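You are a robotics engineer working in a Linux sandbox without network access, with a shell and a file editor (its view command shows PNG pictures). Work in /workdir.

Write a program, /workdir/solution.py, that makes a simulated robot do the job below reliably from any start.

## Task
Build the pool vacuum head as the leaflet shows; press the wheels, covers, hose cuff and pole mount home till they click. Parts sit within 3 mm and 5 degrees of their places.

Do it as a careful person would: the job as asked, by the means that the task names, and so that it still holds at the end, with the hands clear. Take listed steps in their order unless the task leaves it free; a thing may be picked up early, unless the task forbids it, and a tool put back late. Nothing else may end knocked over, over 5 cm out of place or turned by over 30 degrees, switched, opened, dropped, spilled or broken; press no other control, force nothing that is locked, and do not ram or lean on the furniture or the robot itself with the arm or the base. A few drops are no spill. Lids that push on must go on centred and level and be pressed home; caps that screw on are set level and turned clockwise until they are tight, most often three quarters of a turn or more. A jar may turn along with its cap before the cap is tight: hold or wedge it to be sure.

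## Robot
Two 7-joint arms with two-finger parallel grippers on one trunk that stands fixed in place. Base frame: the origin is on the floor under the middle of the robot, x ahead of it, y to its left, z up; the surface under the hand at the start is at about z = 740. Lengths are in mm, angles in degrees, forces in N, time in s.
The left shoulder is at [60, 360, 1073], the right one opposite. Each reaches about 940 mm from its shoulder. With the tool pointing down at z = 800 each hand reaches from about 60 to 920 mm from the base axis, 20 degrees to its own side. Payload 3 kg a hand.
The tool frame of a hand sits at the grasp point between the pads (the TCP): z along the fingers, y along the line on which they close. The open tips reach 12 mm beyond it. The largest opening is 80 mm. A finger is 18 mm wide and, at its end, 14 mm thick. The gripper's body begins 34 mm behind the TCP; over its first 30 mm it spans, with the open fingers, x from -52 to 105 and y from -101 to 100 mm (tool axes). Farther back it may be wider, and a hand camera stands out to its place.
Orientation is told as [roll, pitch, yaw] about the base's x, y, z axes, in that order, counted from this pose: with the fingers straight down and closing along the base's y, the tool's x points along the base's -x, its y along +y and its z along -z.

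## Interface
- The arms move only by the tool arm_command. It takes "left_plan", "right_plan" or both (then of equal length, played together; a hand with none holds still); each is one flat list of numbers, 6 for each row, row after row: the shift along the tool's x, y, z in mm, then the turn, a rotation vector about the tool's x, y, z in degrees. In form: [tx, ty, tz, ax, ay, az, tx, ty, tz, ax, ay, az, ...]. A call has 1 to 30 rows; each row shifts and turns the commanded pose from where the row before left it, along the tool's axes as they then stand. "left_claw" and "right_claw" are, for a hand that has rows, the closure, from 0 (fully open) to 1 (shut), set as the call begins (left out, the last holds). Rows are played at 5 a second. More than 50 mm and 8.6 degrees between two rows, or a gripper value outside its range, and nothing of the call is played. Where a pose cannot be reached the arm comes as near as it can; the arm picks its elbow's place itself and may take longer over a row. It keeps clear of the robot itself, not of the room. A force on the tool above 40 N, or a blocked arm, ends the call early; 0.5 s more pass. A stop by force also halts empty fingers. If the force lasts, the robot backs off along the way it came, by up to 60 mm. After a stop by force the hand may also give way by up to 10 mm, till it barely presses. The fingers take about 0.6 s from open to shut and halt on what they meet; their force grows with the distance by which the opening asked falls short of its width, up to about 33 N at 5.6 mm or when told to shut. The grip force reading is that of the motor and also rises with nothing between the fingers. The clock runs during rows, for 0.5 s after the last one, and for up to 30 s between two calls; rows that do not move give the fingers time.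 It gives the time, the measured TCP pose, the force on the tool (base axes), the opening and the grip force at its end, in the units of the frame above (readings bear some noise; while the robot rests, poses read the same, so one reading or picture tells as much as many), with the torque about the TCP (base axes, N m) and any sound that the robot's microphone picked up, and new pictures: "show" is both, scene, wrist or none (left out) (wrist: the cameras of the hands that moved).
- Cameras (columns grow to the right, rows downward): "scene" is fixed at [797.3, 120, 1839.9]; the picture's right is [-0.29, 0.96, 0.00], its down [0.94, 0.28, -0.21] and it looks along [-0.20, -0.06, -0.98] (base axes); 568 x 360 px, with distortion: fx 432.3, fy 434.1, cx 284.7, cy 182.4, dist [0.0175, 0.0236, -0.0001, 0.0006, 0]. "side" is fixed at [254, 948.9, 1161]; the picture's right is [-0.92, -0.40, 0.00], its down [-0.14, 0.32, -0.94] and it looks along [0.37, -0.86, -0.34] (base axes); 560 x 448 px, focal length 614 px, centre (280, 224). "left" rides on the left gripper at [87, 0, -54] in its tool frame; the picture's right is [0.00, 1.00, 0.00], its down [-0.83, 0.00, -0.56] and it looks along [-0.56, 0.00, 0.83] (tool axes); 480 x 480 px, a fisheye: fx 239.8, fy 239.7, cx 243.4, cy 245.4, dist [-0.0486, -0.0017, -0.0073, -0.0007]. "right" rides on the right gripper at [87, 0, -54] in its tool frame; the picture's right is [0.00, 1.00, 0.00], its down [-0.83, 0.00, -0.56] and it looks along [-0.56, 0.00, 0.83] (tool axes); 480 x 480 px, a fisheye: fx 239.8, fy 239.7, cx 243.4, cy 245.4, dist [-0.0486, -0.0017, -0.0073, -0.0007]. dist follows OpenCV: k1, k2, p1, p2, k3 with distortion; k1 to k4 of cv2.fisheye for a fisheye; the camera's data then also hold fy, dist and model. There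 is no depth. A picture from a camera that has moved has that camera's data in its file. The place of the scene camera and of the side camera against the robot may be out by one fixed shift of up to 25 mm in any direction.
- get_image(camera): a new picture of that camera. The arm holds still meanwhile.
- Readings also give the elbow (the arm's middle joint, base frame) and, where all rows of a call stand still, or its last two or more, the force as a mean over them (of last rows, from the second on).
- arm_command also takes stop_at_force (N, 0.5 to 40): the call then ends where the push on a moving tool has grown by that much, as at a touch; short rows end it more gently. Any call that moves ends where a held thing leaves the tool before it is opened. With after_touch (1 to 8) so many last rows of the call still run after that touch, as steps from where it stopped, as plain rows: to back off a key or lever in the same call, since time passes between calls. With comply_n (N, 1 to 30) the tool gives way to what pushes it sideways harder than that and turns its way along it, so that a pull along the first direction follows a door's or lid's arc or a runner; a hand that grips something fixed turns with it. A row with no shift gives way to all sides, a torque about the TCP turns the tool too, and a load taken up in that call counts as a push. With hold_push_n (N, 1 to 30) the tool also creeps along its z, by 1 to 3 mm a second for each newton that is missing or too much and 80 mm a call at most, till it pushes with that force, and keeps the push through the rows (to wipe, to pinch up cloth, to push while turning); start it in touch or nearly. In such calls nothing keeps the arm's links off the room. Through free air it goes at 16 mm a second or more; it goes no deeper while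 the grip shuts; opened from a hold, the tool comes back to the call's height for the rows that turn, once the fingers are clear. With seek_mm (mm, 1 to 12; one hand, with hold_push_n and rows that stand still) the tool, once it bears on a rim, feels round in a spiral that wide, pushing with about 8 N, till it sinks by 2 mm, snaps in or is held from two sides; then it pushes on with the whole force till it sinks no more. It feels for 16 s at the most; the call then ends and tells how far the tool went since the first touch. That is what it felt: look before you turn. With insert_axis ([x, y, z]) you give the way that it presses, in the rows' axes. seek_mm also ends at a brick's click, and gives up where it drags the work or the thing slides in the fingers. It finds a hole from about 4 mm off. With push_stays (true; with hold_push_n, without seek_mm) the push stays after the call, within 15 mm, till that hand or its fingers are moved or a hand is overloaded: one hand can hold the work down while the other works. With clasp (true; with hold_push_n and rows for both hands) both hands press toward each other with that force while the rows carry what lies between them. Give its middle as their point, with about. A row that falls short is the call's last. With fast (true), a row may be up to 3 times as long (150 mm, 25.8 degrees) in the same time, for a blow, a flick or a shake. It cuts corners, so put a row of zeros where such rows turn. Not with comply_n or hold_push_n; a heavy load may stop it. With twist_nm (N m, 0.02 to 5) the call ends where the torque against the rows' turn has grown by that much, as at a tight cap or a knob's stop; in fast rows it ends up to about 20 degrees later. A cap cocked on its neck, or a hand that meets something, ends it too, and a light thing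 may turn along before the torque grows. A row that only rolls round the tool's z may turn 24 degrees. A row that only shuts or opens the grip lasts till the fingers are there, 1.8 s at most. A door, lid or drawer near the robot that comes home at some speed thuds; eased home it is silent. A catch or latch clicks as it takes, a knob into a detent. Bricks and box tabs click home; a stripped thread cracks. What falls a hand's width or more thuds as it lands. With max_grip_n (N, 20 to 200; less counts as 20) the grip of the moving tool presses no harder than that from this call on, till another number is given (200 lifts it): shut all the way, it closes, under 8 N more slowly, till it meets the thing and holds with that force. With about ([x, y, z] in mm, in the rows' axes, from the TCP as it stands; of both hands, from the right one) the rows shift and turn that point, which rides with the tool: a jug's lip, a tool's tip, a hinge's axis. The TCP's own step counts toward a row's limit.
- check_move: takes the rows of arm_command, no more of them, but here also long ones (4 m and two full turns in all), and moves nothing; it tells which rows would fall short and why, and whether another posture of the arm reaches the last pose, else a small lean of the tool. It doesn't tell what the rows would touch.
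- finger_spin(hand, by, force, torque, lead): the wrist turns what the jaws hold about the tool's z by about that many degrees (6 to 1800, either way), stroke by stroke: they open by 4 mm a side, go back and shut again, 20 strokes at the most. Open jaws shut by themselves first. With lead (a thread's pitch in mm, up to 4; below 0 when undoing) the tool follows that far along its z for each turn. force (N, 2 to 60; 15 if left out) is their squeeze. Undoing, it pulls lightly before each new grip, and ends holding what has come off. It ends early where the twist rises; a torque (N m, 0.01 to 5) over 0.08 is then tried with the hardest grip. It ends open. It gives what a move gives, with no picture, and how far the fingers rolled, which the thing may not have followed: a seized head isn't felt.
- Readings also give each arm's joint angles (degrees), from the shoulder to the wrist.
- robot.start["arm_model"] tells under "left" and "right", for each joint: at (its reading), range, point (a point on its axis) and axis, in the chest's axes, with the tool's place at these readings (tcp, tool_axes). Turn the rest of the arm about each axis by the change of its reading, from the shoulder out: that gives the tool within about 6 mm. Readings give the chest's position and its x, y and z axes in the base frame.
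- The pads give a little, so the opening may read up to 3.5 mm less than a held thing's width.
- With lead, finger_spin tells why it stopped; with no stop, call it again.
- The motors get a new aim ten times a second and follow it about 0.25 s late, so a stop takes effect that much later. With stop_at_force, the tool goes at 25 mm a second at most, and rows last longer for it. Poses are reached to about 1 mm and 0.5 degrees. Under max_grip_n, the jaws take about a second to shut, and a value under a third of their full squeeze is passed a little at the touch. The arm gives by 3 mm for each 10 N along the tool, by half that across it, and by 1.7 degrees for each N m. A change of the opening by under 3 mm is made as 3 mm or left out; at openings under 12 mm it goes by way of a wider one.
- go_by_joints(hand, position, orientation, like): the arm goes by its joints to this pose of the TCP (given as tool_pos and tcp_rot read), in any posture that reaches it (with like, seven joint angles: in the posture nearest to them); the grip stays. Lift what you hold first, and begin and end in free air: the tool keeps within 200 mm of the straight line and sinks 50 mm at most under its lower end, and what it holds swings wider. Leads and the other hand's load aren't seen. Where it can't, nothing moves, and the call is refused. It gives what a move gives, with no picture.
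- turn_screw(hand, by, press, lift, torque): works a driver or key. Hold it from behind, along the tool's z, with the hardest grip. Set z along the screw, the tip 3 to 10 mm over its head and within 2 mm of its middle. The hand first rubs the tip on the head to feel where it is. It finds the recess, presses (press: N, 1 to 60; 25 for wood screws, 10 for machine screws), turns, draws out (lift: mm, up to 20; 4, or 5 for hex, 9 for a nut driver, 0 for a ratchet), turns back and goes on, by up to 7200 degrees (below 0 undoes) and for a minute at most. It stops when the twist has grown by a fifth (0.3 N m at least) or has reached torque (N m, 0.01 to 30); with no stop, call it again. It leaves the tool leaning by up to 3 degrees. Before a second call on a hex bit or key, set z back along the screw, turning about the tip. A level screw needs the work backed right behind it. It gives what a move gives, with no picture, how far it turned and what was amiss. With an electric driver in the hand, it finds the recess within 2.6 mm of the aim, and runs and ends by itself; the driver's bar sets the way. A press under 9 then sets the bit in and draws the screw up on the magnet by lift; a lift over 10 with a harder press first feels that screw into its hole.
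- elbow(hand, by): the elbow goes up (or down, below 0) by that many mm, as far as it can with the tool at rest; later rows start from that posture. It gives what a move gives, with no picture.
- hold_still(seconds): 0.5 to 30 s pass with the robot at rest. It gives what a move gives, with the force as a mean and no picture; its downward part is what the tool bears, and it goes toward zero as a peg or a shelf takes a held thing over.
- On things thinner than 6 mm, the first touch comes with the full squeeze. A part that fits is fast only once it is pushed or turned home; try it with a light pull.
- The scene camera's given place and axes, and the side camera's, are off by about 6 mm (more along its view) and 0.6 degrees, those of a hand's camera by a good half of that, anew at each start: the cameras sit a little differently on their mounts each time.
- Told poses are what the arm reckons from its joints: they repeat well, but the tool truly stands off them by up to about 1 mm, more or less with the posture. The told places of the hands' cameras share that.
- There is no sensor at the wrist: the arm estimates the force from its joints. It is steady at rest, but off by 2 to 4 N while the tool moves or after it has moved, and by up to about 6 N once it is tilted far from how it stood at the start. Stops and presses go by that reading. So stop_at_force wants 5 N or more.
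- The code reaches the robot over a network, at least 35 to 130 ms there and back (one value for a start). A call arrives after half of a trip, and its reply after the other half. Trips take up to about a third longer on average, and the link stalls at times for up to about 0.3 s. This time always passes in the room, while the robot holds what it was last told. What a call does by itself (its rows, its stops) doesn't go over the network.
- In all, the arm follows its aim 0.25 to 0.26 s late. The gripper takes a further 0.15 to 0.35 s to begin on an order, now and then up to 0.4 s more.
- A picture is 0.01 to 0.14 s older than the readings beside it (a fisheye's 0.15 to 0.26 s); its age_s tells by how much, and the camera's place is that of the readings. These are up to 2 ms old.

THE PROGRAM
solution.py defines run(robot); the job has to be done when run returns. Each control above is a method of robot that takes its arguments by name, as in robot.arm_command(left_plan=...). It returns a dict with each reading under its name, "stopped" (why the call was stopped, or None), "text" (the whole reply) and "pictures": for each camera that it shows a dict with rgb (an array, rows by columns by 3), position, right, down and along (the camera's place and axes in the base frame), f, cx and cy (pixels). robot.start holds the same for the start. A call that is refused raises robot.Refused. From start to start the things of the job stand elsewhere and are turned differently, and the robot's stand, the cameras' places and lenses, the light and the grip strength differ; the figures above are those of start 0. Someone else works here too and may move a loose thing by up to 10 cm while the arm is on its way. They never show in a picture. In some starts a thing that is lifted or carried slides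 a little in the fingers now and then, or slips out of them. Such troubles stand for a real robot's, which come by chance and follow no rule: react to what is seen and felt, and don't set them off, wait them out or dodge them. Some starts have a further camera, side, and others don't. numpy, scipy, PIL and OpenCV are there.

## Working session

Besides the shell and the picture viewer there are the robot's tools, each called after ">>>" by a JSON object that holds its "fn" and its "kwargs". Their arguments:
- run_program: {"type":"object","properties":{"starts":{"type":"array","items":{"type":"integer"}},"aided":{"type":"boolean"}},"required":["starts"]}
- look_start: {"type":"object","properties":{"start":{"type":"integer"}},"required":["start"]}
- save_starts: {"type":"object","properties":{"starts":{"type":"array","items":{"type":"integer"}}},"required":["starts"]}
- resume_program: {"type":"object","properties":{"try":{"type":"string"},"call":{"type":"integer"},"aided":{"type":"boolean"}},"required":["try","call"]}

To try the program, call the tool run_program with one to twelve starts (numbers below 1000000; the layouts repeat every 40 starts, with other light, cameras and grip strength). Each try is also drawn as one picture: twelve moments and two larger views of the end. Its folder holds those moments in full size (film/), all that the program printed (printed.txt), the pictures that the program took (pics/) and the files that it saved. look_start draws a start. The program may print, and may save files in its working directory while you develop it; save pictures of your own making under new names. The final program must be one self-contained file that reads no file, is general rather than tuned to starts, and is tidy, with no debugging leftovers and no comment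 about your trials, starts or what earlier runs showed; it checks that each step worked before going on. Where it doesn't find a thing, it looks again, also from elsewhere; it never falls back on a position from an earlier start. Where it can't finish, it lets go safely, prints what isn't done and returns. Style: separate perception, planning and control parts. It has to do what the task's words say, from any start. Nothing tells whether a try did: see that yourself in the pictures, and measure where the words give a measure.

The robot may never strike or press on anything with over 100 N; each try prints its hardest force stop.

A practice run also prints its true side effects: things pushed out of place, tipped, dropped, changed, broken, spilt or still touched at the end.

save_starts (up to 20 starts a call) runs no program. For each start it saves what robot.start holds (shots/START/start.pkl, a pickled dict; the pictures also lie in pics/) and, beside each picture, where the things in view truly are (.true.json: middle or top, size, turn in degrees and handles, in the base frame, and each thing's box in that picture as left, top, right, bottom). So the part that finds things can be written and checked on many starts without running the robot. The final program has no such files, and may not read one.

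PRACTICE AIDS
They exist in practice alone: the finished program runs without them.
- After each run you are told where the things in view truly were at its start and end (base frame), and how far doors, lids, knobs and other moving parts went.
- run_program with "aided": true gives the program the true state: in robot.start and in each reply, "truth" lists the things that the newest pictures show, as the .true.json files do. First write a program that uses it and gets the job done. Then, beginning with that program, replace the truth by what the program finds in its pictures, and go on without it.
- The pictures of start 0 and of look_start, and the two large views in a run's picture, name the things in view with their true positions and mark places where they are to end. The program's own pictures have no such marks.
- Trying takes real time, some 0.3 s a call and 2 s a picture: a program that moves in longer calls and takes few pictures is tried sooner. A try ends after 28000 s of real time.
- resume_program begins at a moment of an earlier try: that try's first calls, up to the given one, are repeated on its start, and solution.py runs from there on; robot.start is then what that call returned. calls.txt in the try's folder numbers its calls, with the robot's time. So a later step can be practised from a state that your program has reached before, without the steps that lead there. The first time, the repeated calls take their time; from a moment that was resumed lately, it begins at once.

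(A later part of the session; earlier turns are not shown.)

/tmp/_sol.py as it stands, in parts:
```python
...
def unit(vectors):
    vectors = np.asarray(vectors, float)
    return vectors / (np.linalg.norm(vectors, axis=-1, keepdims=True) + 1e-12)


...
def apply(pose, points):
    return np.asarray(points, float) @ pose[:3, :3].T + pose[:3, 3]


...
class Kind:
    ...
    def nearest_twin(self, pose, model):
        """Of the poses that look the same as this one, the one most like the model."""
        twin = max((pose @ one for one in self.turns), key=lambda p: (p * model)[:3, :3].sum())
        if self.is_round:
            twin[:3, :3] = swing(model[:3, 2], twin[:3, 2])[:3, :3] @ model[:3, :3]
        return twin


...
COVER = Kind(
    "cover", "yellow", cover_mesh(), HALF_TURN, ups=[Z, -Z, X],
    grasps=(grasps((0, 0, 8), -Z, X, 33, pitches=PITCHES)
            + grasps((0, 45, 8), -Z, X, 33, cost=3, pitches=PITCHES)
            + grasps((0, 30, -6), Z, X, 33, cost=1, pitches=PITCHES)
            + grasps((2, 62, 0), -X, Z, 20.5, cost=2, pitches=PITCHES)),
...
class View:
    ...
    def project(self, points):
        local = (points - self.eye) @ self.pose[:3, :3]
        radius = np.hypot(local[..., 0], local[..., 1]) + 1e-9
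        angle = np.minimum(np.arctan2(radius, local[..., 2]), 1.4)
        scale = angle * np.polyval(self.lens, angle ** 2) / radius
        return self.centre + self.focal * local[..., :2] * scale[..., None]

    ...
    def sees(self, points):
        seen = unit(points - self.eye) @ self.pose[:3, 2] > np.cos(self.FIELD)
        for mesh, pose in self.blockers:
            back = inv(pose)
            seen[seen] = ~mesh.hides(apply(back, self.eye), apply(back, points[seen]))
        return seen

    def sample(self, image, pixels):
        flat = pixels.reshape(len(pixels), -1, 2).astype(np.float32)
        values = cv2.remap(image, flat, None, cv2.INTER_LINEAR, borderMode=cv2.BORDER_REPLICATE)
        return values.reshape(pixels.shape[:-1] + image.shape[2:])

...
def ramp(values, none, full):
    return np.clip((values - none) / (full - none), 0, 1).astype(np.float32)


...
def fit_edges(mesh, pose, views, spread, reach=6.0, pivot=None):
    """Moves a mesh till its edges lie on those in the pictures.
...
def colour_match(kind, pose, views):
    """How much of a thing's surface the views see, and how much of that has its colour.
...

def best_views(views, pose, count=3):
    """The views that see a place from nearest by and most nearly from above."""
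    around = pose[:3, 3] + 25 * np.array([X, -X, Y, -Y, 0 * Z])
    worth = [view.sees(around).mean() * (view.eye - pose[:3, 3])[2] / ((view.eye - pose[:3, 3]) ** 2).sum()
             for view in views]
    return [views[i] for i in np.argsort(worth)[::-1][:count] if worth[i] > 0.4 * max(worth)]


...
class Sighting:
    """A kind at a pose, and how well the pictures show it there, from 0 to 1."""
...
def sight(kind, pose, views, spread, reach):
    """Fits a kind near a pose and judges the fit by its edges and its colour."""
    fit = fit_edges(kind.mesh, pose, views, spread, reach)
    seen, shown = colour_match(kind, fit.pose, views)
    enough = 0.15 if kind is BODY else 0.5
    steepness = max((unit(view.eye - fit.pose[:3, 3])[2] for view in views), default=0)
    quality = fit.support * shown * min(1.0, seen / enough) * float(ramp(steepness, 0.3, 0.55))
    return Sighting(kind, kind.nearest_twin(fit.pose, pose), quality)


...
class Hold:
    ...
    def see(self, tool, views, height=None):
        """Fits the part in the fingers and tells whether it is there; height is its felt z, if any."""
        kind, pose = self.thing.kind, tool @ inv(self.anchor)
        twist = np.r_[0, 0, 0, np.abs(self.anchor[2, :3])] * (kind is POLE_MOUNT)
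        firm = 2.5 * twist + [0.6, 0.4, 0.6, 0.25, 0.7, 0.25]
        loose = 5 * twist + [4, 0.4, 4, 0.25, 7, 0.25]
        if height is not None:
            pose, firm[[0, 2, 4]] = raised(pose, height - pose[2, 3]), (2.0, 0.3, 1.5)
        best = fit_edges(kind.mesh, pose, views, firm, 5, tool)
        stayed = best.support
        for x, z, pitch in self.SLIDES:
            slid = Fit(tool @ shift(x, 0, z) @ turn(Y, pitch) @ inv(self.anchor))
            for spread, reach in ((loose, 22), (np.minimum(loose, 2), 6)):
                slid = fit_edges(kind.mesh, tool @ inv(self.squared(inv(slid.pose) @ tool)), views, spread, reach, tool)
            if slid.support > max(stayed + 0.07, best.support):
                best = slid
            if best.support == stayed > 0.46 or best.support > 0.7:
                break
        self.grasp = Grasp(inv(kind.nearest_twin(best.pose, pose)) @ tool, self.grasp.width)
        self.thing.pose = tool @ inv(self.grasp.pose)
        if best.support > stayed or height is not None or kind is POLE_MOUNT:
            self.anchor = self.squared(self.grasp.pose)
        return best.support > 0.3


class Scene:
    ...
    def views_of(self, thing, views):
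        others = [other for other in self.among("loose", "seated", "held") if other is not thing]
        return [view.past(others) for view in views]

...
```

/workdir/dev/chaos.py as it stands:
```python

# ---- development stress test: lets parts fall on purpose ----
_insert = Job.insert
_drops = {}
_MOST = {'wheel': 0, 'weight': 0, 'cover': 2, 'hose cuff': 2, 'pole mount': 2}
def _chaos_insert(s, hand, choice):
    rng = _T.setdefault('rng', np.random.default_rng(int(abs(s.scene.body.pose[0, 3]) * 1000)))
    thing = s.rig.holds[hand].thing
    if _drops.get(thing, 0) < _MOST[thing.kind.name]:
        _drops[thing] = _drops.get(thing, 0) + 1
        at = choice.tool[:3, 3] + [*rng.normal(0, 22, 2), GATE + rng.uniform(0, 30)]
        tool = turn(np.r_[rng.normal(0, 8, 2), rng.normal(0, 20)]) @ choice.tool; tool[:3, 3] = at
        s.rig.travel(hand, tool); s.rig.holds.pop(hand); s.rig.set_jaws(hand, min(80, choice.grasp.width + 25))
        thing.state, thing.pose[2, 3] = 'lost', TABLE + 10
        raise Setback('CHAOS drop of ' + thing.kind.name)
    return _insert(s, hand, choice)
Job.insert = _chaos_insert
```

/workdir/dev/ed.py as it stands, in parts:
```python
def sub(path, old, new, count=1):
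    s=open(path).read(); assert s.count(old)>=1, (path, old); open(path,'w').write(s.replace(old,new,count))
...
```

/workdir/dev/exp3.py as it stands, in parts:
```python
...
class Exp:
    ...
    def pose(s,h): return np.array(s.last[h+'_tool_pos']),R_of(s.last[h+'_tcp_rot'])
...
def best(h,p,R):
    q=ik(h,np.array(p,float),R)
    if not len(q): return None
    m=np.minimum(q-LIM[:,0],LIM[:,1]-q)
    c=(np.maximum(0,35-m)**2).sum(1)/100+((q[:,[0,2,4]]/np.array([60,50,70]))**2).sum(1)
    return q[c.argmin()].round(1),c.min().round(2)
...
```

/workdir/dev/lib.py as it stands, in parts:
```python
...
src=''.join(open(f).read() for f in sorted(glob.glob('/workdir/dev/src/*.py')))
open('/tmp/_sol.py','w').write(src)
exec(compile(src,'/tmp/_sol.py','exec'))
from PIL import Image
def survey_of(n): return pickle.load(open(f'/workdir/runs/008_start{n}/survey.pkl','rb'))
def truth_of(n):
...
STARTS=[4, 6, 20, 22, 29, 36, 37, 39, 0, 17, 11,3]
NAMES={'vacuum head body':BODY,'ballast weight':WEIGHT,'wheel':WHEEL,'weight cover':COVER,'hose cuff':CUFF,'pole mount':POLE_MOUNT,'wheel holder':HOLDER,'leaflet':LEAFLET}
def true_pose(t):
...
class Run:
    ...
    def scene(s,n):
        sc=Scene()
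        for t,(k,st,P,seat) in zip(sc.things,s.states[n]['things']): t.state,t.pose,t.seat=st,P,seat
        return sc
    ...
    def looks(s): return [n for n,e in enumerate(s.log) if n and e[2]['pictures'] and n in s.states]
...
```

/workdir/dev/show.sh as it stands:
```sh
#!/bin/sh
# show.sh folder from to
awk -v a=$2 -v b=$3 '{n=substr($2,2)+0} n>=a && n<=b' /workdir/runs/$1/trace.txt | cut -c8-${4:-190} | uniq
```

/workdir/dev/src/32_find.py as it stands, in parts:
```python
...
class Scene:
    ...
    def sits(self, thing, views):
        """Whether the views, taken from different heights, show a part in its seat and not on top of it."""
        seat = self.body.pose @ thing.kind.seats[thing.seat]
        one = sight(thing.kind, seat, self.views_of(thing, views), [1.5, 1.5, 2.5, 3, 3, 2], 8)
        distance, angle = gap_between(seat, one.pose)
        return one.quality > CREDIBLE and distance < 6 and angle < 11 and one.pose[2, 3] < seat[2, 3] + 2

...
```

```bash
cd /workdir/dev; cat ed.py; cat > /tmp/e.py <<'E'
exec(open('/workdir/dev/ed.py').read())
sub(F,'''def best_views(views, pose, count=3):''','''def right_way_round(kind, pose, views):
    """1, or near 0 if a hollow thing shows a dark hollow within a bright rim where its closed top should be."""
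    if not kind.hollow:
        return 1.0
    x, y, z = np.abs(kind.snug_corner)
    rows = apply(pose, [[(side * (x + 1), along * y, z) for side in (-1, 0, 1)] for along in np.linspace(-0.8, 0.8, 13)])
    shades = []
    for view in (view for view in views if unit(view.eye - pose[:3, 3]) @ pose[:3, 2] > 0.3):
        seen = view.sees(rows.reshape(-1, 3)).reshape(-1, 3).all(1)
        red = view.sample(view.light, view.project(rows))[seen, :, 0]
        shades += list(red[:, 1] / (red.max(1) + 1e-6))
    return float(ramp(np.median(shades), 0.45, 0.75)) if len(shades) > 3 else 1.0


def best_views(views, pose, count=3):''')
sub(F,'''    return Sighting(kind, kind.nearest_twin(fit.pose, pose), quality)''','''    return Sighting(kind, kind.nearest_twin(fit.pose, pose), quality * right_way_round(kind, fit.pose, views))''')
sub(F,'''        return best.support > 0.3
''','''        return best.support * right_way_round(kind, self.thing.pose, views) > 0.3
''')
E
python /tmp/e.py
cat > /tmp/a.py <<'E'
src=open('/workdir/dev/lib.py').read().replace("open('/tmp/_sol.py','w').write(src)","src=src.replace('float(ramp(np.median(shades), 0.45, 0.75)) if len(shades) > 3 else 1.0','np.median(shades) if len(shades)>3 else None');open('/tmp/_sol.py','w').write(src)")
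exec(src)
import collections
for f in sorted(os.listdir('/workdir/runs')):
    if f[:3] not in ('020','018'): continue
    R=Run(f); res=collections.defaultdict(list)
    L=R.looks()
    for n in L if f[:3]=='020' else L[:24]+L[24::3]:
        sc=R.scene(n); r=R.log[n][2]; tr=r.get('truth'); tr=tr['things'] if isinstance(tr,dict) else tr
        v=None
        for t in sc.things:
            if t.kind is not COVER or t.pose is None or t.state=='lost': continue
            tilt=0
            if tr:
                c=[q for q in tr if q['name']=='weight cover' and np.linalg.norm(t.pose[:3,3]-q['centre'])<3]
                if not c: continue
                tilt=c[0].get('tilt',0)
            if 15<tilt<165 or abs(t.pose[2,2])<0.95: continue
            v=v or R.view(n)
            w=sc.views_of(t,[v]); 
            if colour_match(COVER,t.pose,w)[0]<0.3 or unit(v.eye-t.pose[:3,3])[2]<0.5: continue
            fit=fit_edges(COVER.mesh,t.pose,w,[1]*6)
            if fit.support<0.4: continue
            x=right_way_round(COVER,fit.pose,w)
            if x is not None: res[(tilt>90)].append(x)
    print(f,{k:(len(x),np.percentile(x,[0,10,50,90,100]).round(2).tolist()) for k,x in res.items()},flush=True)
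E
time python /tmp/a.py
```

```text
def sub(path, old, new, count=1):
    s=open(path).read(); assert s.count(old)>=1, (path, old); open(path,'w').write(s.replace(old,new,count))
def between(path, a, b, new):
    s=open(path).read(); i=s.index(a); j=s.index(b,i) if b else len(s); open(path,'w').write(s[:i]+new+s[j:])
G,M,C,F,P,K,J=[f'/workdir/dev/src/{n}.py' for n in ('10_geometry','20_models','30_camera','32_find','40_planning','50_control','60_job')]
018_start101 {False: (15, [0.97, 0.99, 1.0, 1.0, 1.0])}
018_start102 {False: (11, [0.93, 0.94, 0.99, 1.0, 1.0])}
018_start103 {False: (10, [0.95, 0.98, 1.0, 1.0, 1.0])}
018_start104 {False: (22, [0.91, 0.97, 1.0, 1.0, 1.0])}
018_start105 {False: (21, [0.92, 0.94, 1.0, 1.0, 1.0])}
018_start106 {False: (15, [0.94, 0.96, 1.0, 1.0, 1.0])}
018_start107 {False: (13, [0.97, 0.98, 1.0, 1.0, 1.0])}
018_start108 {False: (39, [0.92, 1.0, 1.0, 1.0, 1.0])}
018_start109 {False: (12, [0.92, 0.94, 1.0, 1.0, 1.0])}
018_start110 {False: (30, [0.94, 0.98, 1.0, 1.0, 1.0])}
018_start111 {False: (29, [0.94, 0.95, 1.0, 1.0, 1.0])}
018_start112 {False: (47, [0.91, 0.97, 1.0, 1.0, 1.0])}
020_start113 {False: (20, [0.32, 0.37, 0.99, 1.0, 1.0]), True: (32, [0.25, 0.33, 0.42, 0.47, 0.55])}
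020_start114 {False: (29, [0.28, 0.84, 1.0, 1.0, 1.0]), True: (35, [0.35, 0.36, 0.41, 0.47, 0.49])}
020_start20 {False: (76, [0.93, 0.96, 1.0, 1.0, 1.0]), True: (3, [0.26, 0.29, 0.4, 0.41, 0.41])}
020_start39 {False: (18, [0.95, 0.96, 1.0, 1.0, 1.0]), True: (41, [0.31, 0.36, 0.43, 0.48, 0.5])}
020_start5 {False: (14, [0.42, 0.43, 0.97, 1.0, 1.0]), True: (29, [0.32, 0.34, 0.39, 0.47, 0.47])}
020_start7 {False: (108, [0.37, 0.97, 1.0, 1.0, 1.0]), True: (48, [0.29, 0.36, 0.43, 0.5, 0.57])}
real	1m26.871s
user	2m28.418s
sys	0m0.378s
```

```bash
cd /workdir/dev; sed -i 's/ramp(np.median(shades), 0.45, 0.75)/ramp(np.median(shades), 0.55, 0.85)/' src/32_find.py; sed -i 's/0.45, 0.75/0.55, 0.85/; s/if x is not None: res/if x is not None and x<0.8 and tilt<90: print(n,x,t.state,t.pose[:3,3].round(),t.pose[2,2].round(2),c)\n            if x is not None: res/; s/not in (.020.,.018.)/not in ("020",)/' /tmp/a.py; python /tmp/a.py | cut -c1-330 | head -30; ./show.sh 020_start113 480 700 200 | grep -v "follow\|hold " | tail -32
```

```text
529 0.3697179 loose [460.  -0. 751.] 1.0 [{'name': 'weight cover', 'centre': [460.0, 0.0, 825.0], 'size': [33.0, 142.0, 21.0], 'yaw': -120.0, 'tilt': 180, 'foot_top_z': [814.0, 836.0]}]
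531 0.3793973 loose [708. 346. 762.] 0.99 [{'name': 'weight cover', 'centre': [460.0, 0.0, 825.0], 'size': [33.0, 142.0, 21.0], 'yaw': -120.0, 'tilt': 180, 'foot_top_z': [814.0, 836.0]}]
535 0.33886725 loose [708. 346. 762.] 0.99 [{'name': 'weight cover', 'centre': [460.0, 0.0, 825.0], 'size': [33.0, 142.0, 21.0], 'yaw': -120.0, 'tilt': 180, 'foot_top_z': [814.0, 836.0]}]
537 0.31865972 loose [708. 346. 762.] 0.99 [{'name': 'weight cover', 'centre': [460.0, 0.0, 825.0], 'size': [33.0, 142.0, 21.0], 'yaw': -120.0, 'tilt': 180, 'foot_top_z': [814.0, 836.0]}]
020_start113 {False: (20, [0.32, 0.37, 0.99, 1.0, 1.0]), True: (32, [0.25, 0.33, 0.42, 0.47, 0.55])}
435 0.27517724 loose [382. 160. 751.] 1.0 [{'name': 'weight cover', 'centre': [400.0, 0.0, 756.0], 'size': [33.0, 142.0, 21.0], 'yaw': 120.0, 'tilt': 90, 'foot_top_z': [740.0, 773.0]}]
443 0.36424768 loose [381. 160. 750.] 1.0 [{'name': 'weight cover', 'centre': [400.0, 0.0, 756.0], 'size': [33.0, 142.0, 21.0], 'yaw': 120.0, 'tilt': 90, 'foot_top_z': [740.0, 773.0]}]
445 0.33767685 loose [381. 160. 751.] 1.0 [{'name': 'weight cover', 'centre': [400.0, 0.0, 756.0], 'size': [33.0, 142.0, 21.0], 'yaw': 120.0, 'tilt': 90, 'foot_top_z': [740.0, 773.0]}]
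020_start114 {False: (29, [0.28, 0.84, 1.0, 1.0, 1.0]), True: (35, [0.35, 0.36, 0.41, 0.47, 0.49])}
020_start20 {False: (76, [0.93, 0.96, 1.0, 1.0, 1.0]), True: (3, [0.26, 0.29, 0.4, 0.41, 0.41])}
020_start39 {False: (18, [0.95, 0.96, 1.0, 1.0, 1.0]), True: (41, [0.31, 0.36, 0.43, 0.48, 0.5])}
442 0.42435563 loose [380.  -0. 751.] 1.0 [{'name': 'weight cover', 'centre': [774.0, -304.0, 750.0], 'size': [33.0, 142.0, 21.0], 'yaw': -3.0, 'tilt': 0, 'foot_top_z': [740.0, 760.0]}]
449 0.43266597 loose [380.   0. 750.] 1.0 [{'name': 'weight cover', 'centre': [774.0, -304.0, 750.0], 'size': [33.0, 142.0, 21.0], 'yaw': -3.0, 'tilt': 0, 'foot_top_z': [740.0, 760.0]}]
451 0.4283888 loose [380.   1. 751.] 1.0 [{'name': 'weight cover', 'centre': [774.0, -304.0, 750.0], 'size': [33.0, 142.0, 21.0], 'yaw': -3.0, 'tilt': 0, 'foot_top_z': [740.0, 760.0]}]
020_start5 {False: (14, [0.42, 0.43, 0.97, 1.0, 1.0]), True: (29, [0.32, 0.34, 0.39, 0.47, 0.47])}
587 0.38569456 loose [358.   1. 752.] 1.0 [{'name': 'weight cover', 'centre': [358.0, 0.0, 824.0], 'size': [33.0, 142.0, 21.0], 'yaw': -90.0, 'tilt': 179, 'foot_top_z': [814.0, 835.0]}]
594 0.37171513 loose [359.   1. 750.] 1.0 [{'name': 'weight cover', 'centre': [358.0, 0.0, 824.0], 'size': [33.0, 142.0, 21.0], 'yaw': -90.0, 'tilt': 179, 'foot_top_z': [814.0, 835.0]}]
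596 0.36877263 loose [359.   1. 751.] 1.0 [{'name': 'weight cover', 'centre': [358.0, 0.0, 824.0], 'size': [33.0, 142.0, 21.0], 'yaw': -90.0, 'tilt': 179, 'foot_top_z': [814.0, 835.0]}]
635 0.40208775 loose [359.  -2. 751.] 1.0 [{'name': 'weight cover', 'centre': [359.0, -1.0, 824.0], 'size': [33.0, 142.0, 21.0], 'yaw': -90.0, 'tilt': 180, 'foot_top_z': [814.0, 835.0]}]
644 0.4842167 loose [359.  -2. 751.] 1.0 [{'name': 'weight cover', 'centre': [359.0, -1.0, 824.0], 'size': [33.0, 142.0, 21.0], 'yaw': -90.0, 'tilt': 180, 'foot_top_z': [814.0, 835.0]}]
646 0.4081212 loose [359.  -2. 751.] 1.0 [{'name': 'weight cover', 'centre': [359.0, -1.0, 824.0], 'size': [33.0, 142.0, 21.0], 'yaw': -90.0, 'tilt': 180, 'foot_top_z': [814.0, 835.0]}]
020_start7 {False: (108, [0.37, 0.97, 1.0, 1.0, 1.0]), True: (48, [0.29, 0.36, 0.43, 0.5, 0.57])}
#482    find cover 1 thorough ['cover 460 1 749 up 0.0 -0.0 1.0 q0.83 err -2 1 -1 tilt 180']
#487    sits True q0.64 -0.5 0.9 -0.5 0.2 -2.5 0.1
#487    sits True q0.70 -0.9 0.5 -0.2 1.7 3.3 0.8
#487    sits True q0.57 -2.4 -2.1 -0.6 0.8 3.4 -0.2
#487    sits True q0.62 -0.1 0.9 -0.9 0.2 3.3 0.1
#487 PICK cover right cost 2.0
#496    closed right 462.7 1.0 757.9  w 33 lean 0 gap 31.8 off -0.1 0.0 -0.0 -0.0 -0.1 0.0
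#497 INSERT right seat 0 cost 1.3 lean 0
#503 SETBACK the right hand was held up on its way
#504 INSERT right seat 0 cost 1.3 lean 1
#509    glide right STOP {'pace': 12, 'touch': 7} to goal -0.4 -0.6 -2.7 part in body -67.3 -0.3 44.7
#510 SETBACK the right hand was held up on its way
#511 INSERT right seat 0 cost 5.3 lean 0
#517 SETBACK the right hand was held up on its way
#518 SETDOWN right
#522    glide right STOP {'pace': 1.5, 'touch': 6} to goal -0.9 -0.2 -13.0 part in body -230.9 190.8 11.0
#524 LOOKFOR cover
#529    find cover 1 thorough ['cover 460 -0 751 up -0.0 0.0 1.0 q0.89 err -0 -1 1 tilt 180']
#533    sits True q0.67 -0.7 1.2 -0.6 0.7 -1.8 -0.7
#533    sits True q0.71 -0.7 0.0 -0.4 1.1 3.4 0.8
#533    sits False q0.54 -3.0 -1.6 0.2 2.4 -11.9 0.3
#533    sits True q0.67 -0.8 0.7 -0.5 0.1 4.0 0.2
#537    sits False q0.50 -3.0 -1.5 0.6 1.9 -12.7 0.3
#537 SETBACK a weight is not in its pocket
#538 END cpu 174
```

```bash
cd /workdir/dev; grep -n "weight is not" -B22 -A22 ../runs/020_start5/trace.txt | cut -c1-200 | grep -v "hold \|follow body"; grep -i "weight" ../runs/020_start113/printed.txt | tail -12 | cut -c1-250; ls ../runs/020_start113
```

```text
141- 551.2 #255 PICK weight left cost 1.8
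142- 560.4 #259    follow weight 1 True q0.74 467.7 51.0 748.1 d 1.5 0.1 -0.5 1.6deg  err 2 1 0 tilt 0
143- 560.4 #259    follow weight 1 True q0.75 467.7 51.0 748.1 d 0.0 0.0 0.0 0.2deg  err 2 1 0 tilt 0
145- 563.8 #261    follow weight 1 True q0.78 467.0 50.9 748.8 d -0.7 -0.1 0.6 0.8deg  err 1 1 1 tilt 0
146- 563.8 #261    follow weight 2 True q0.71 467.0 50.9 748.7 d 0.0 0.0 -0.1 0.2deg  err 1 1 1 tilt 0
147- 569.3 #264    closed left 467.3 50.5 760.8  w 18 lean 0 gap 17.6 off -0.4 0.0 -0.6 0.0 -0.1 0.0
148- 572.9 #265 INSERT left seat 0 cost 1.0 lean 0
153- 585.9 #271    glide left ran {'pace': 1.0, 'touch': 6} to goal -0.4 -0.2 -2.4 part in body -68.1 -33.2 20.5
155- 592.4 #275    sits True q0.60 -0.8 -3.0 -2.7 -0.8 1.6 -0.4
157- 600.4 #279    sits True q0.77 0.2 -0.4 -0.0 0.7 3.3 0.7
158- 600.4 #279    sits True q0.74 0.6 0.4 -2.0 -0.9 -5.6 0.1
159- 600.4 #279    sits True q0.79 0.7 0.4 -0.9 -1.4 3.1 -0.8
160- 600.4 #279    sits False q0.73 1.1 -0.6 3.0 -2.1 -8.0 0.1
162- 605.6 #283    sits False q0.74 1.0 0.6 0.3 -3.6 -11.2 0.8
163: 605.6 #283 SETBACK a weight is not in its pocket
164- 605.6 #283 LOOKFOR weight
167- 614.0 #287    find weight 1 thorough ['weight 570 92 761 up 1.0 0.0 0.0 q0.69 err -1 0 -0 tilt 0']
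168- 614.0 #287 PICK weight left cost 33.9
169- 624.3 #290    follow weight 1 True q0.88 571.2 92.5 761.2 d 0.9 0.4 0.6 1.4deg  err 0 0 0 tilt 0
170- 624.3 #290    follow weight 1 True q0.88 571.1 92.4 761.4 d -0.1 -0.0 0.2 0.2deg  err 0 0 0 tilt 0
172- 627.7 #292    follow weight 1 True q0.81 570.6 92.6 762.4 d -0.6 0.1 1.0 0.5deg  err -0 1 1 tilt 0
173- 627.7 #292    follow weight 2 True q0.83 570.6 92.6 762.2 d 0.1 -0.0 -0.2 0.4deg  err -0 1 1 tilt 0
175- 633.3 #295    closed left 570.4 92.6 775.5 ROUGH w 16 lean 1 gap 17.3 off 0.5 -0.2 -0.3 0.0 -0.2 0.2
176- 637.0 #296 SETDOWN left
177- 648.6 #300    glide left STOP {'pace': 1.5, 'touch': 6} to goal 0.3 0.2 -12.5 part in body 25.1 -184.7 9.0
178- 653.7 #302 LOOKFOR weight
180- 665.6 #307    find weight 1 thorough ['weight 419 0 748 up -0.0 -0.0 1.0 q0.80 err -0 0 0 tilt 0']
181- 665.6 #307 PICK weight left cost 1.9
182- 679.8 #311    follow weight 1 True q0.79 419.2 -1.2 748.3 d 0.6 -1.3 0.3 0.8deg  err 0 -1 0 tilt 0
183- 679.8 #311    follow weight 1 True q0.79 419.2 -1.2 748.3 d -0.0 -0.0 -0.0 0.0deg  err 0 -1 0 tilt 0
184- 683.1 #313    follow weight 1 True q0.78 419.4 -1.2 748.2 d 0.2 0.0 -0.1 0.4deg  err 0 -1 0 tilt 0
185- 683.1 #313    follow weight 2 True q0.78 419.3 -1.2 748.2 d -0.1 0.0 -0.0 0.1deg  err 0 -1 0 tilt 0
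Not fitted: 1 x weight, 2 x cover, 1 x hose cuff, 1 x pole mount.
calls.txt
film
film.png
log.pkl
pics
printed.txt
solution.py
trace.txt
```

```bash
cd /workdir/dev; cat ../runs/01[6-9]*/trace.txt ../runs/020*/trace.txt | grep " sits " | awk '{print $4,$5,$6,$7,$8,$9,$10,$11}' | tr -d q > /tmp/s.txt; python - <<'E'
import numpy as np
rows=[l.split() for l in open('/tmp/s.txt')]
ok=np.array([r[0]=='True' for r in rows]); A=np.array([[float(x) for x in r[1:]] for r in rows])
print(len(A),ok.sum()); print(np.percentile(A,[0,1,5,50,95,99,100],axis=0).round(2)); print(A[~ok])
E
grep -c "sits False" ../runs/01[6-9]*/trace.txt ../runs/020*/trace.txt | grep -v ":0"
```

```text
580 562
[[  0.    -3.    -3.    -7.3   -4.8  -12.7   -4.4 ]
 [  0.14  -1.64  -1.6   -3.24  -3.72 -10.62  -1.9 ]
 [  0.57  -1.1   -1.    -2.2   -2.6   -7.41  -1.3 ]
 [  0.72  -0.1    0.1   -0.4   -0.5   -0.1    0.  ]
 [  0.8    1.     1.4    0.8    2.1    6.4    1.  ]
 [  0.84   1.52   1.92   1.66   3.     7.5    1.5 ]
 [  0.88   5.8    2.8    3.     5.7    9.6    2.6 ]]
[[ 0.00e+00  4.00e-01 -6.00e-01 -7.30e+00  2.00e-01  7.50e+00  0.00e+00]
 [ 0.00e+00  5.80e+00 -1.60e+00 -4.40e+00 -2.00e-01 -1.10e+00 -4.00e-01]
 [ 7.00e-02 -6.00e-01 -1.00e-01  8.00e-01 -1.10e+00 -3.60e+00 -4.40e+00]
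 [ 0.00e+00  4.00e-01 -1.50e+00  2.70e+00 -1.70e+00 -2.40e+00 -2.00e-01]
 [ 2.50e-01 -6.00e-01 -3.00e-01 -4.00e-01  2.70e+00  9.60e+00  5.00e-01]
 [ 2.80e-01  8.00e-01  1.20e+00 -2.40e+00  2.40e+00 -3.20e+00  1.00e-01]
 [ 2.40e-01 -1.00e-01  5.00e-01 -7.00e-01  1.30e+00 -2.90e+00 -2.00e-01]
 [ 0.00e+00 -1.00e+00 -2.20e+00  5.00e-01 -1.00e-01 -4.10e+00  1.00e+00]
 [ 1.60e-01 -5.00e-01 -5.00e-01  1.00e-01 -2.30e+00  2.70e+00  5.00e-01]
 [ 4.80e-01  2.10e+00 -1.40e+00  3.00e+00  4.00e-01  7.10e+00  4.00e-01]
 [ 1.00e-02 -1.30e+00 -1.00e-01 -1.60e+00 -9.00e-01 -1.20e+00 -3.00e-01]
 [ 6.10e-01 -2.00e-01  1.20e+00  2.60e+00  5.70e+00  1.20e+00  1.00e-01]
 [ 7.10e-01 -9.00e-01  7.00e-01  2.40e+00  3.70e+00  6.60e+00  1.70e+00]
 [ 8.20e-01  5.00e-01 -2.00e-01 -1.90e+00 -1.60e+00 -1.16e+01  3.00e-01]
 [ 5.40e-01 -3.00e+00 -1.60e+00  2.00e-01  2.40e+00 -1.19e+01  3.00e-01]
 [ 5.00e-01 -3.00e+00 -1.50e+00  6.00e-01  1.90e+00 -1.27e+01  3.00e-01]
 [ 7.30e-01  1.10e+00 -6.00e-01  3.00e+00 -2.10e+00 -8.00e+00  1.00e-01]
 [ 7.40e-01  1.00e+00  6.00e-01  3.00e-01 -3.60e+00 -1.12e+01  8.00e-01]]
../runs/017_start20/trace.txt:4
../runs/017_start39/trace.txt:2
../runs/017_start5/trace.txt:3
../runs/017_start7/trace.txt:2
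../runs/018_start107/trace.txt:1
../runs/018_start111/trace.txt:1
../runs/018_start112/trace.txt:1
../runs/020_start113/trace.txt:2
../runs/020_start5/trace.txt:2
```

```bash
cd /workdir/dev; sed -i 's/distance < 6 and angle < 11 and/distance < 6 and angle < 15 and/' src/32_find.py; echo "Job.MOST_STEPS = 60" >> chaos.py; sed -i "s/'hose cuff': 2, 'pole mount': 2/'hose cuff': 1, 'pole mount': 1/" chaos.py; cat build.sh; ./build.sh chaos
```

```text
#!/bin/sh
cd /workdir/dev; cat src/*.py > /tmp/final.py
if [ "$1" = final ]; then cp /tmp/final.py ../solution.py; elif [ "$1" = chaos ]; then cat /tmp/final.py tail.py chaos.py > ../solution.py; else cat /tmp/final.py tail.py > ../solution.py; fi
cd ..; python -c "import solution" && wc -l solution.py; rm -rf __pycache__
2146 solution.py
```

>>> {"fn": "run_program", "kwargs": {"starts": [5,7,39,113,114], "aided": true}}

```text
start 5: the program ran to its end; ended at 1779 s after 783 calls; force stops 0; side effects: none; picture: runs/021_start5/film.png
truly, at the start (base frame, mm): vacuum head body middle [604.0, 12.0, 755.0], turned -90.0 degrees; ballast weight middle [648.0, -203.0, 748.0], turned -112.0 degrees; ballast weight middle [466.0, 50.0, 748.0], turned -149.0 degrees; ballast weight middle [770.0, -179.0, 748.0], turned -85.0 degrees; ballast weight middle [675.0, -516.0, 748.0], turned 149.0 degrees; wheel middle [410.0, 193.0, 754.0], turned 62.0 degrees; wheel middle [734.0, 245.0, 754.0], turned 171.0 degrees; wheel middle [749.0, 88.0, 754.0], turned -97.0 degrees; wheel middle [448.0, 268.0, 754.0], turned 33.0 degrees; weight cover middle [409.0, -260.0, 750.0], turned 110.0 degrees; weight cover middle [774.0, -304.0, 750.0], turned -3.0 degrees; hose cuff middle [748.0, -73.0, 761.0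], turned -126.0 degrees; pole mount middle [852.0, 342.0, 754.0], turned -54.0 degrees; wheel holder middle [590.0, 255.0, 758.0], turned -90.0 degrees; leaflet middle [931.0, -106.0, 873.0], turned -92.0 degrees
truly, at the end (base frame, mm): vacuum head body middle [606.0, 16.0, 755.0], turned -88.0 degrees; ballast weight middle [576.0, -52.0, 761.0], turned -88.0 degrees; ballast weight middle [571.0, 84.0, 761.0], turned -88.0 degrees; ballast weight middle [638.0, 86.0, 761.0], turned -88.0 degrees; ballast weight middle [642.0, -51.0, 761.0], turned -88.0 degrees; wheel middle [649.0, 140.0, 763.0], turned -88.0 degrees; wheel middle [656.0, -104.0, 763.0], turned 92.0 degrees; wheel middle [564.0, -107.0, 763.0], turned -88.0 degrees; wheel middle [557.0, 137.0, 763.0], turned -89.0 degrees; weight cover middle [604.0, 84.0, 763.0], turned -88.0 degrees; weight cover middle [609.0, -52.0, 763.0], turned -88.0 degrees; hose cuff middle [580.0, 16.0, 783.0], turned -37.0 degrees; pole mount middle [650.0, 18.0, 803.0], turned -88.0 degrees
The vacuum head is built.

start 7: the program ran to its end; ended at 1541 s after 677 calls; force stops 0; side effects: none; picture: runs/021_start7/film.png
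truly, at the start (base frame, mm): vacuum head body middle [597.0, 14.0, 755.0], turned -87.0 degrees; ballast weight middle [381.0, -222.0, 748.0], turned -47.0 degrees; ballast weight middle [463.0, -14.0, 748.0], turned -155.0 degrees; ballast weight middle [753.0, 4.0, 748.0], turned 67.0 degrees; ballast weight middle [768.0, -138.0, 748.0], turned 66.0 degrees; wheel middle [747.0, 82.0, 754.0], turned -45.0 degrees; wheel middle [460.0, 369.0, 754.0], turned -163.0 degrees; wheel middle [742.0, 172.0, 754.0], turned -108.0 degrees; wheel middle [581.0, 443.0, 754.0], turned 117.0 degrees; weight cover middle [564.0, -240.0, 750.0], turned 66.0 degrees; weight cover middle [528.0, -338.0, 750.0], turned 73.0 degrees; hose cuff middle [444.0, 184.0, 761.0], turned 166.0 degrees; pole mount middle [823.0, 319.0, 754.0], turned -34.0 degrees; wheel holder middle [590.0, 305.0, 758.0], turned -90.0 degrees
truly, at the end (base frame, mm): vacuum head body middle [597.0, 36.0, 755.0], turned -87.0 degrees; ballast weight middle [567.0, -34.0, 761.0], turned 93.0 degrees; ballast weight middle [626.0, 106.0, 761.0], turned -87.0 degrees; ballast weight middle [559.0, 102.0, 761.0], turned -87.0 degrees; ballast weight middle [635.0, -30.0, 761.0], turned -87.0 degrees; wheel middle [636.0, 161.0, 763.0], turned 94.0 degrees; wheel middle [544.0, 155.0, 763.0], turned -87.0 degrees; wheel middle [558.0, -88.0, 763.0], turned -86.0 degrees; wheel middle [650.0, -83.0, 763.0], turned 93.0 degrees; weight cover middle [601.0, -32.0, 763.0], turned -86.0 degrees; weight cover middle [593.0, 104.0, 763.0], turned 93.0 degrees; hose cuff middle [571.0, 35.0, 783.0], turned 21.0 degrees; pole mount middle [641.0, 39.0, 803.0], turned 93.0 degrees; wheel holder middle [590.0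, 305.0, 758.0], turned -90.0 degrees
The vacuum head is built.

start 39: the program ran to its end; ended at 2037 s after 866 calls; force stops 1, the hardest at 40 N; side effects: none; picture: runs/021_start39/film.png
truly, at the start (base frame, mm): vacuum head body middle [614.0, 3.0, 755.0], turned -89.0 degrees; ballast weight middle [635.0, -273.0, 748.0], turned 65.0 degrees; ballast weight middle [743.0, -150.0, 748.0], turned -163.0 degrees; ballast weight middle [694.0, -216.0, 748.0], turned 174.0 degrees; ballast weight middle [738.0, -32.0, 748.0], turned 24.0 degrees; wheel middle [487.0, 206.0, 754.0], turned 121.0 degrees; wheel middle [628.0, 254.0, 768.0], turned -59.0 degrees; wheel middle [451.0, 43.0, 754.0], turned -169.0 degrees; wheel middle [365.0, 235.0, 754.0], turned 15.0 degrees; weight cover middle [429.0, -110.0, 750.0], turned -173.0 degrees; weight cover middle [557.0, -437.0, 750.0], turned 49.0 degrees; hose cuff middle [789.0, 282.0, 761.0], turned 117.0 degrees; pole mount middle [572.0, 426.0, 754.0], turned 80.0 degrees; wheel holder middle [632.0, 239.0, 758.0], turned -85.0 degrees; leaflet middle [907.0, -150.0, 873.0], turned -87.0 degrees
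truly, at the end (base frame, mm): vacuum head body middle [615.0, -60.0, 755.0], turned -85.0 degrees; ballast weight middle [654.0, -126.0, 761.0], turned 95.0 degrees; ballast weight middle [575.0, 4.0, 761.0], turned -85.0 degrees; ballast weight middle [589.0, -131.0, 761.0], turned -85.0 degrees; ballast weight middle [643.0, 10.0, 761.0], turned -85.0 degrees; wheel middle [672.0, -178.0, 763.0], turned 95.0 degrees; wheel middle [651.0, 66.0, 763.0], turned 95.0 degrees; wheel middle [581.0, -187.0, 763.0], turned 95.0 degrees; wheel middle [559.0, 57.0, 763.0], turned 95.0 degrees; weight cover middle [621.0, -127.0, 765.0], turned 95.0 degrees; weight cover middle [609.0, 8.0, 763.0], turned -85.0 degrees; hose cuff middle [589.0, -62.0, 783.0], turned -97.0 degrees; pole mount middle [659.0, -56.0, 803.0], turned -85.0 degrees
The vacuum head is built.

start 113: the program ran to its end; ended at 1773 s after 760 calls; force stops 0; side effects: none; picture: runs/021_start113/film.png
truly, at the start (base frame, mm): vacuum head body middle [663.0, 162.0, 755.0], turned 103.0 degrees; ballast weight middle [578.0, -78.0, 748.0], turned -117.0 degrees; ballast weight middle [799.0, -262.0, 748.0], turned -117.0 degrees; ballast weight middle [737.0, -196.0, 748.0], turned -143.0 degrees; ballast weight middle [441.0, -161.0, 748.0], turned -27.0 degrees; wheel middle [454.0, 262.0, 754.0], turned 165.0 degrees; wheel middle [590.0, 540.0, 754.0], turned 139.0 degrees; wheel middle [449.0, 159.0, 754.0], turned -96.0 degrees; wheel middle [447.0, 394.0, 754.0], turned 124.0 degrees; weight cover middle [566.0, -160.0, 750.0], turned -87.0 degrees; weight cover middle [543.0, -289.0, 750.0], turned 125.0 degrees; hose cuff middle [839.0, 374.0, 761.0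], turned -38.0 degrees; pole mount middle [715.0, 466.0, 754.0], turned -155.0 degrees; wheel holder middle [590.0, 405.0, 758.0], turned -90.0 degrees
truly, at the end (base frame, mm): vacuum head body middle [666.0, 166.0, 755.0], turned 103.0 degrees; ballast weight middle [684.0, 241.0, 761.0], turned -77.0 degrees; ballast weight middle [714.0, 108.0, 761.0], turned -77.0 degrees; ballast weight middle [648.0, 93.0, 761.0], turned 103.0 degrees; ballast weight middle [618.0, 226.0, 761.0], turned -77.0 degrees; wheel middle [593.0, 275.0, 763.0], turned -77.0 degrees; wheel middle [648.0, 37.0, 763.0], turned -77.0 degrees; wheel middle [683.0, 295.0, 763.0], turned 103.0 degrees; wheel middle [738.0, 58.0, 763.0], turned -77.0 degrees; weight cover middle [681.0, 100.0, 763.0], turned 103.0 degrees; weight cover middle [650.0, 233.0, 763.0], turned -77.0 degrees; hose cuff middle [691.0, 172.0, 783.0], turned -10.0 degrees; pole mount middle [623.0, 156.0, 803.0], turned -77.0 degrees; wheel holder middle [590.0, 405.0, 758.0], turned -90.0 degrees
The vacuum head is built.

start 114: the program ran to its end; ended at 1708 s after 726 calls; force stops 0; side effects: none; picture: runs/021_start114/film.png
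truly, at the start (base frame, mm): vacuum head body middle [610.0, -50.0, 755.0], turned -90.0 degrees; ballast weight middle [436.0, -396.0, 748.0], turned -144.0 degrees; ballast weight middle [429.0, -40.0, 748.0], turned 52.0 degrees; ballast weight middle [548.0, -264.0, 748.0], turned 22.0 degrees; ballast weight middle [730.0, 67.0, 748.0], turned -170.0 degrees; wheel middle [463.0, 103.0, 754.0], turned 49.0 degrees; wheel middle [747.0, 158.0, 754.0], turned -94.0 degrees; wheel middle [475.0, 229.0, 754.0], turned 171.0 degrees; wheel middle [786.0, 242.0, 754.0], turned -77.0 degrees; weight cover middle [663.0, -266.0, 750.0], turned -96.0 degrees; weight cover middle [714.0, -359.0, 750.0], turned 97.0 degrees; hose cuff middle [755.0, -54.0, 761.0], turned -66.0 degrees; pole mount middle [680.0, 364.0, 754.0], turned 138.0 degrees; wheel holder middle [590.0, 205.0, 758.0], turned -90.0 degrees
truly, at the end (base frame, mm): vacuum head body middle [612.0, -38.0, 755.0], turned -90.0 degrees; ballast weight middle [578.0, 30.0, 761.0], turned -90.0 degrees; ballast weight middle [578.0, -107.0, 761.0], turned 90.0 degrees; ballast weight middle [646.0, -106.0, 761.0], turned -90.0 degrees; ballast weight middle [645.0, 30.0, 761.0], turned -90.0 degrees; wheel middle [566.0, 84.0, 763.0], turned -90.0 degrees; wheel middle [566.0, -160.0, 763.0], turned 90.0 degrees; wheel middle [658.0, 84.0, 763.0], turned -90.0 degrees; wheel middle [658.0, -160.0, 763.0], turned -90.0 degrees; weight cover middle [612.0, 30.0, 763.0], turned 90.0 degrees; weight cover middle [612.0, -106.0, 763.0], turned -90.0 degrees; hose cuff middle [586.0, -38.0, 783.0], turned -93.0 degrees; pole mount middle [656.0, -38.0, 803.0], turned 90.0 degrees
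The vacuum head is built.
```

```bash
cd /workdir/dev; python rep2.py 021; grep -n "follow body" ../runs/021_start39/trace.txt | awk '{print $2,$3,$9,$10,$11}' | awk '{if (NR==1 || ($4-p)^2>9) print; p=$4}'
```

```text
===== 021_start113
cx2 ins ! cx2 ins ! cx2 ins ! cx2 ins ! c ins sits c ins sits c ins sits c ins sitsx5 c ins 
#272 DROP cover: c down sitsx4 c ins 
#312 DROP cover: missedx3 gonex2 R down sitsx4 c ins 
#402 DROP cover: c down sitsx4 c ins ! sitsx2 cx2 ins 
#488 DROP cover: heldup notfree R down sitsx2 gone sitsx2 cx2 ins ! gone cx2 ins 
#620 DROP hose cuff: R down cx2 ins ! cx2 ins 
#702 DROP pole mount: cx3 ins !
===== 021_start114
cx2 ins ! cx2 ins ! cx2 ins ! cx2 ins ! c ins sits c ins sits c ins sits c ins sitsx5 c ins 
#295 DROP cover: R down sitsx4 c ins 
#333 DROP cover: sitsx4 c ins 
#352 DROP cover: c down sitsx4 c ins ! sitsx2 R down sitsx2 cx2 ins 
#459 DROP cover: c down sitsx2 c ins ! cx2 ins 
#539 DROP hose cuff: gonex3 noway c ins ! cx2 ins 
#684 DROP pole mount: cx2 ins !
===== 021_start39
c ins ! cx2 ins ! cx2 ins ! cx2 ins ! c ins sits c ins sits c ins sits cx2 ins sitsx5 c ins 
#282 DROP cover: c down sitsx4 c ins 
#322 DROP cover: missed gone missed gone R down sitsx4 c ins 
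#395 DROP cover: c down sitsx4 c ins ! sitsx2 gone sitsx2 cx2 ins 
#489 DROP cover: heldupx2 missed gone heldupx2 missed gone heldup gone R down sitsx2 cx2 ins unseen down sitsx2 cx2 ins ! cx2 ins 
#723 DROP hose cuff: cx2 ins ! cx2 ins 
#793 DROP pole mount: missed R down SLIP cx2 ins !
===== 021_start5
cx2 ins ! gone cx2 ins ! c SLIP cx2 ins ! cx2 ins ! c ins sits c ins sits c ins sits c ins SLIP cx2 ins sitsx5 c ins 
#339 DROP cover: R down sitsx4 cx2 ins 
#398 DROP cover: R down sitsx4 cx2 ins ! sitsx2 cx3 ins 
#511 DROP cover: c down sitsx2 c ins 
#551 DROP cover: c down sitsx2 c ins ! gone cx2 ins 
#642 DROP hose cuff: cx2 ins ! cx2 ins 
#709 DROP pole mount: c ins nogo ins nogo ins nogo down c ins !
===== 021_start7
cx2 ins ! cx2 ins ! cx2 ins ! cx2 ins ! c ins sits c ins sits c ins sits c ins sitsx5 c ins 
#281 DROP cover: c down sitsx4 c ins 
#321 DROP cover: missed gone notfreex3 R down sitsx4 cx2 ins 
#413 DROP cover: c down sitsx4 c ins ! sitsx2 cx2 ins 
#494 DROP cover: missed gone R down sitsx2 c ins ! cx2 ins 
#595 DROP hose cuff: c ins ! cx2 ins 
#648 DROP pole mount: c ins !
126.7 #50 613.5 2.7 739.9
311.1 #131 617.5 11.6 740.1
791.0 #344 617.7 5.5 740.3
830.2 #360 619.3 -13.8 740.2
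877.9 #377 619.7 -16.9 739.4
#423 follow -16.5 740.0 d
```

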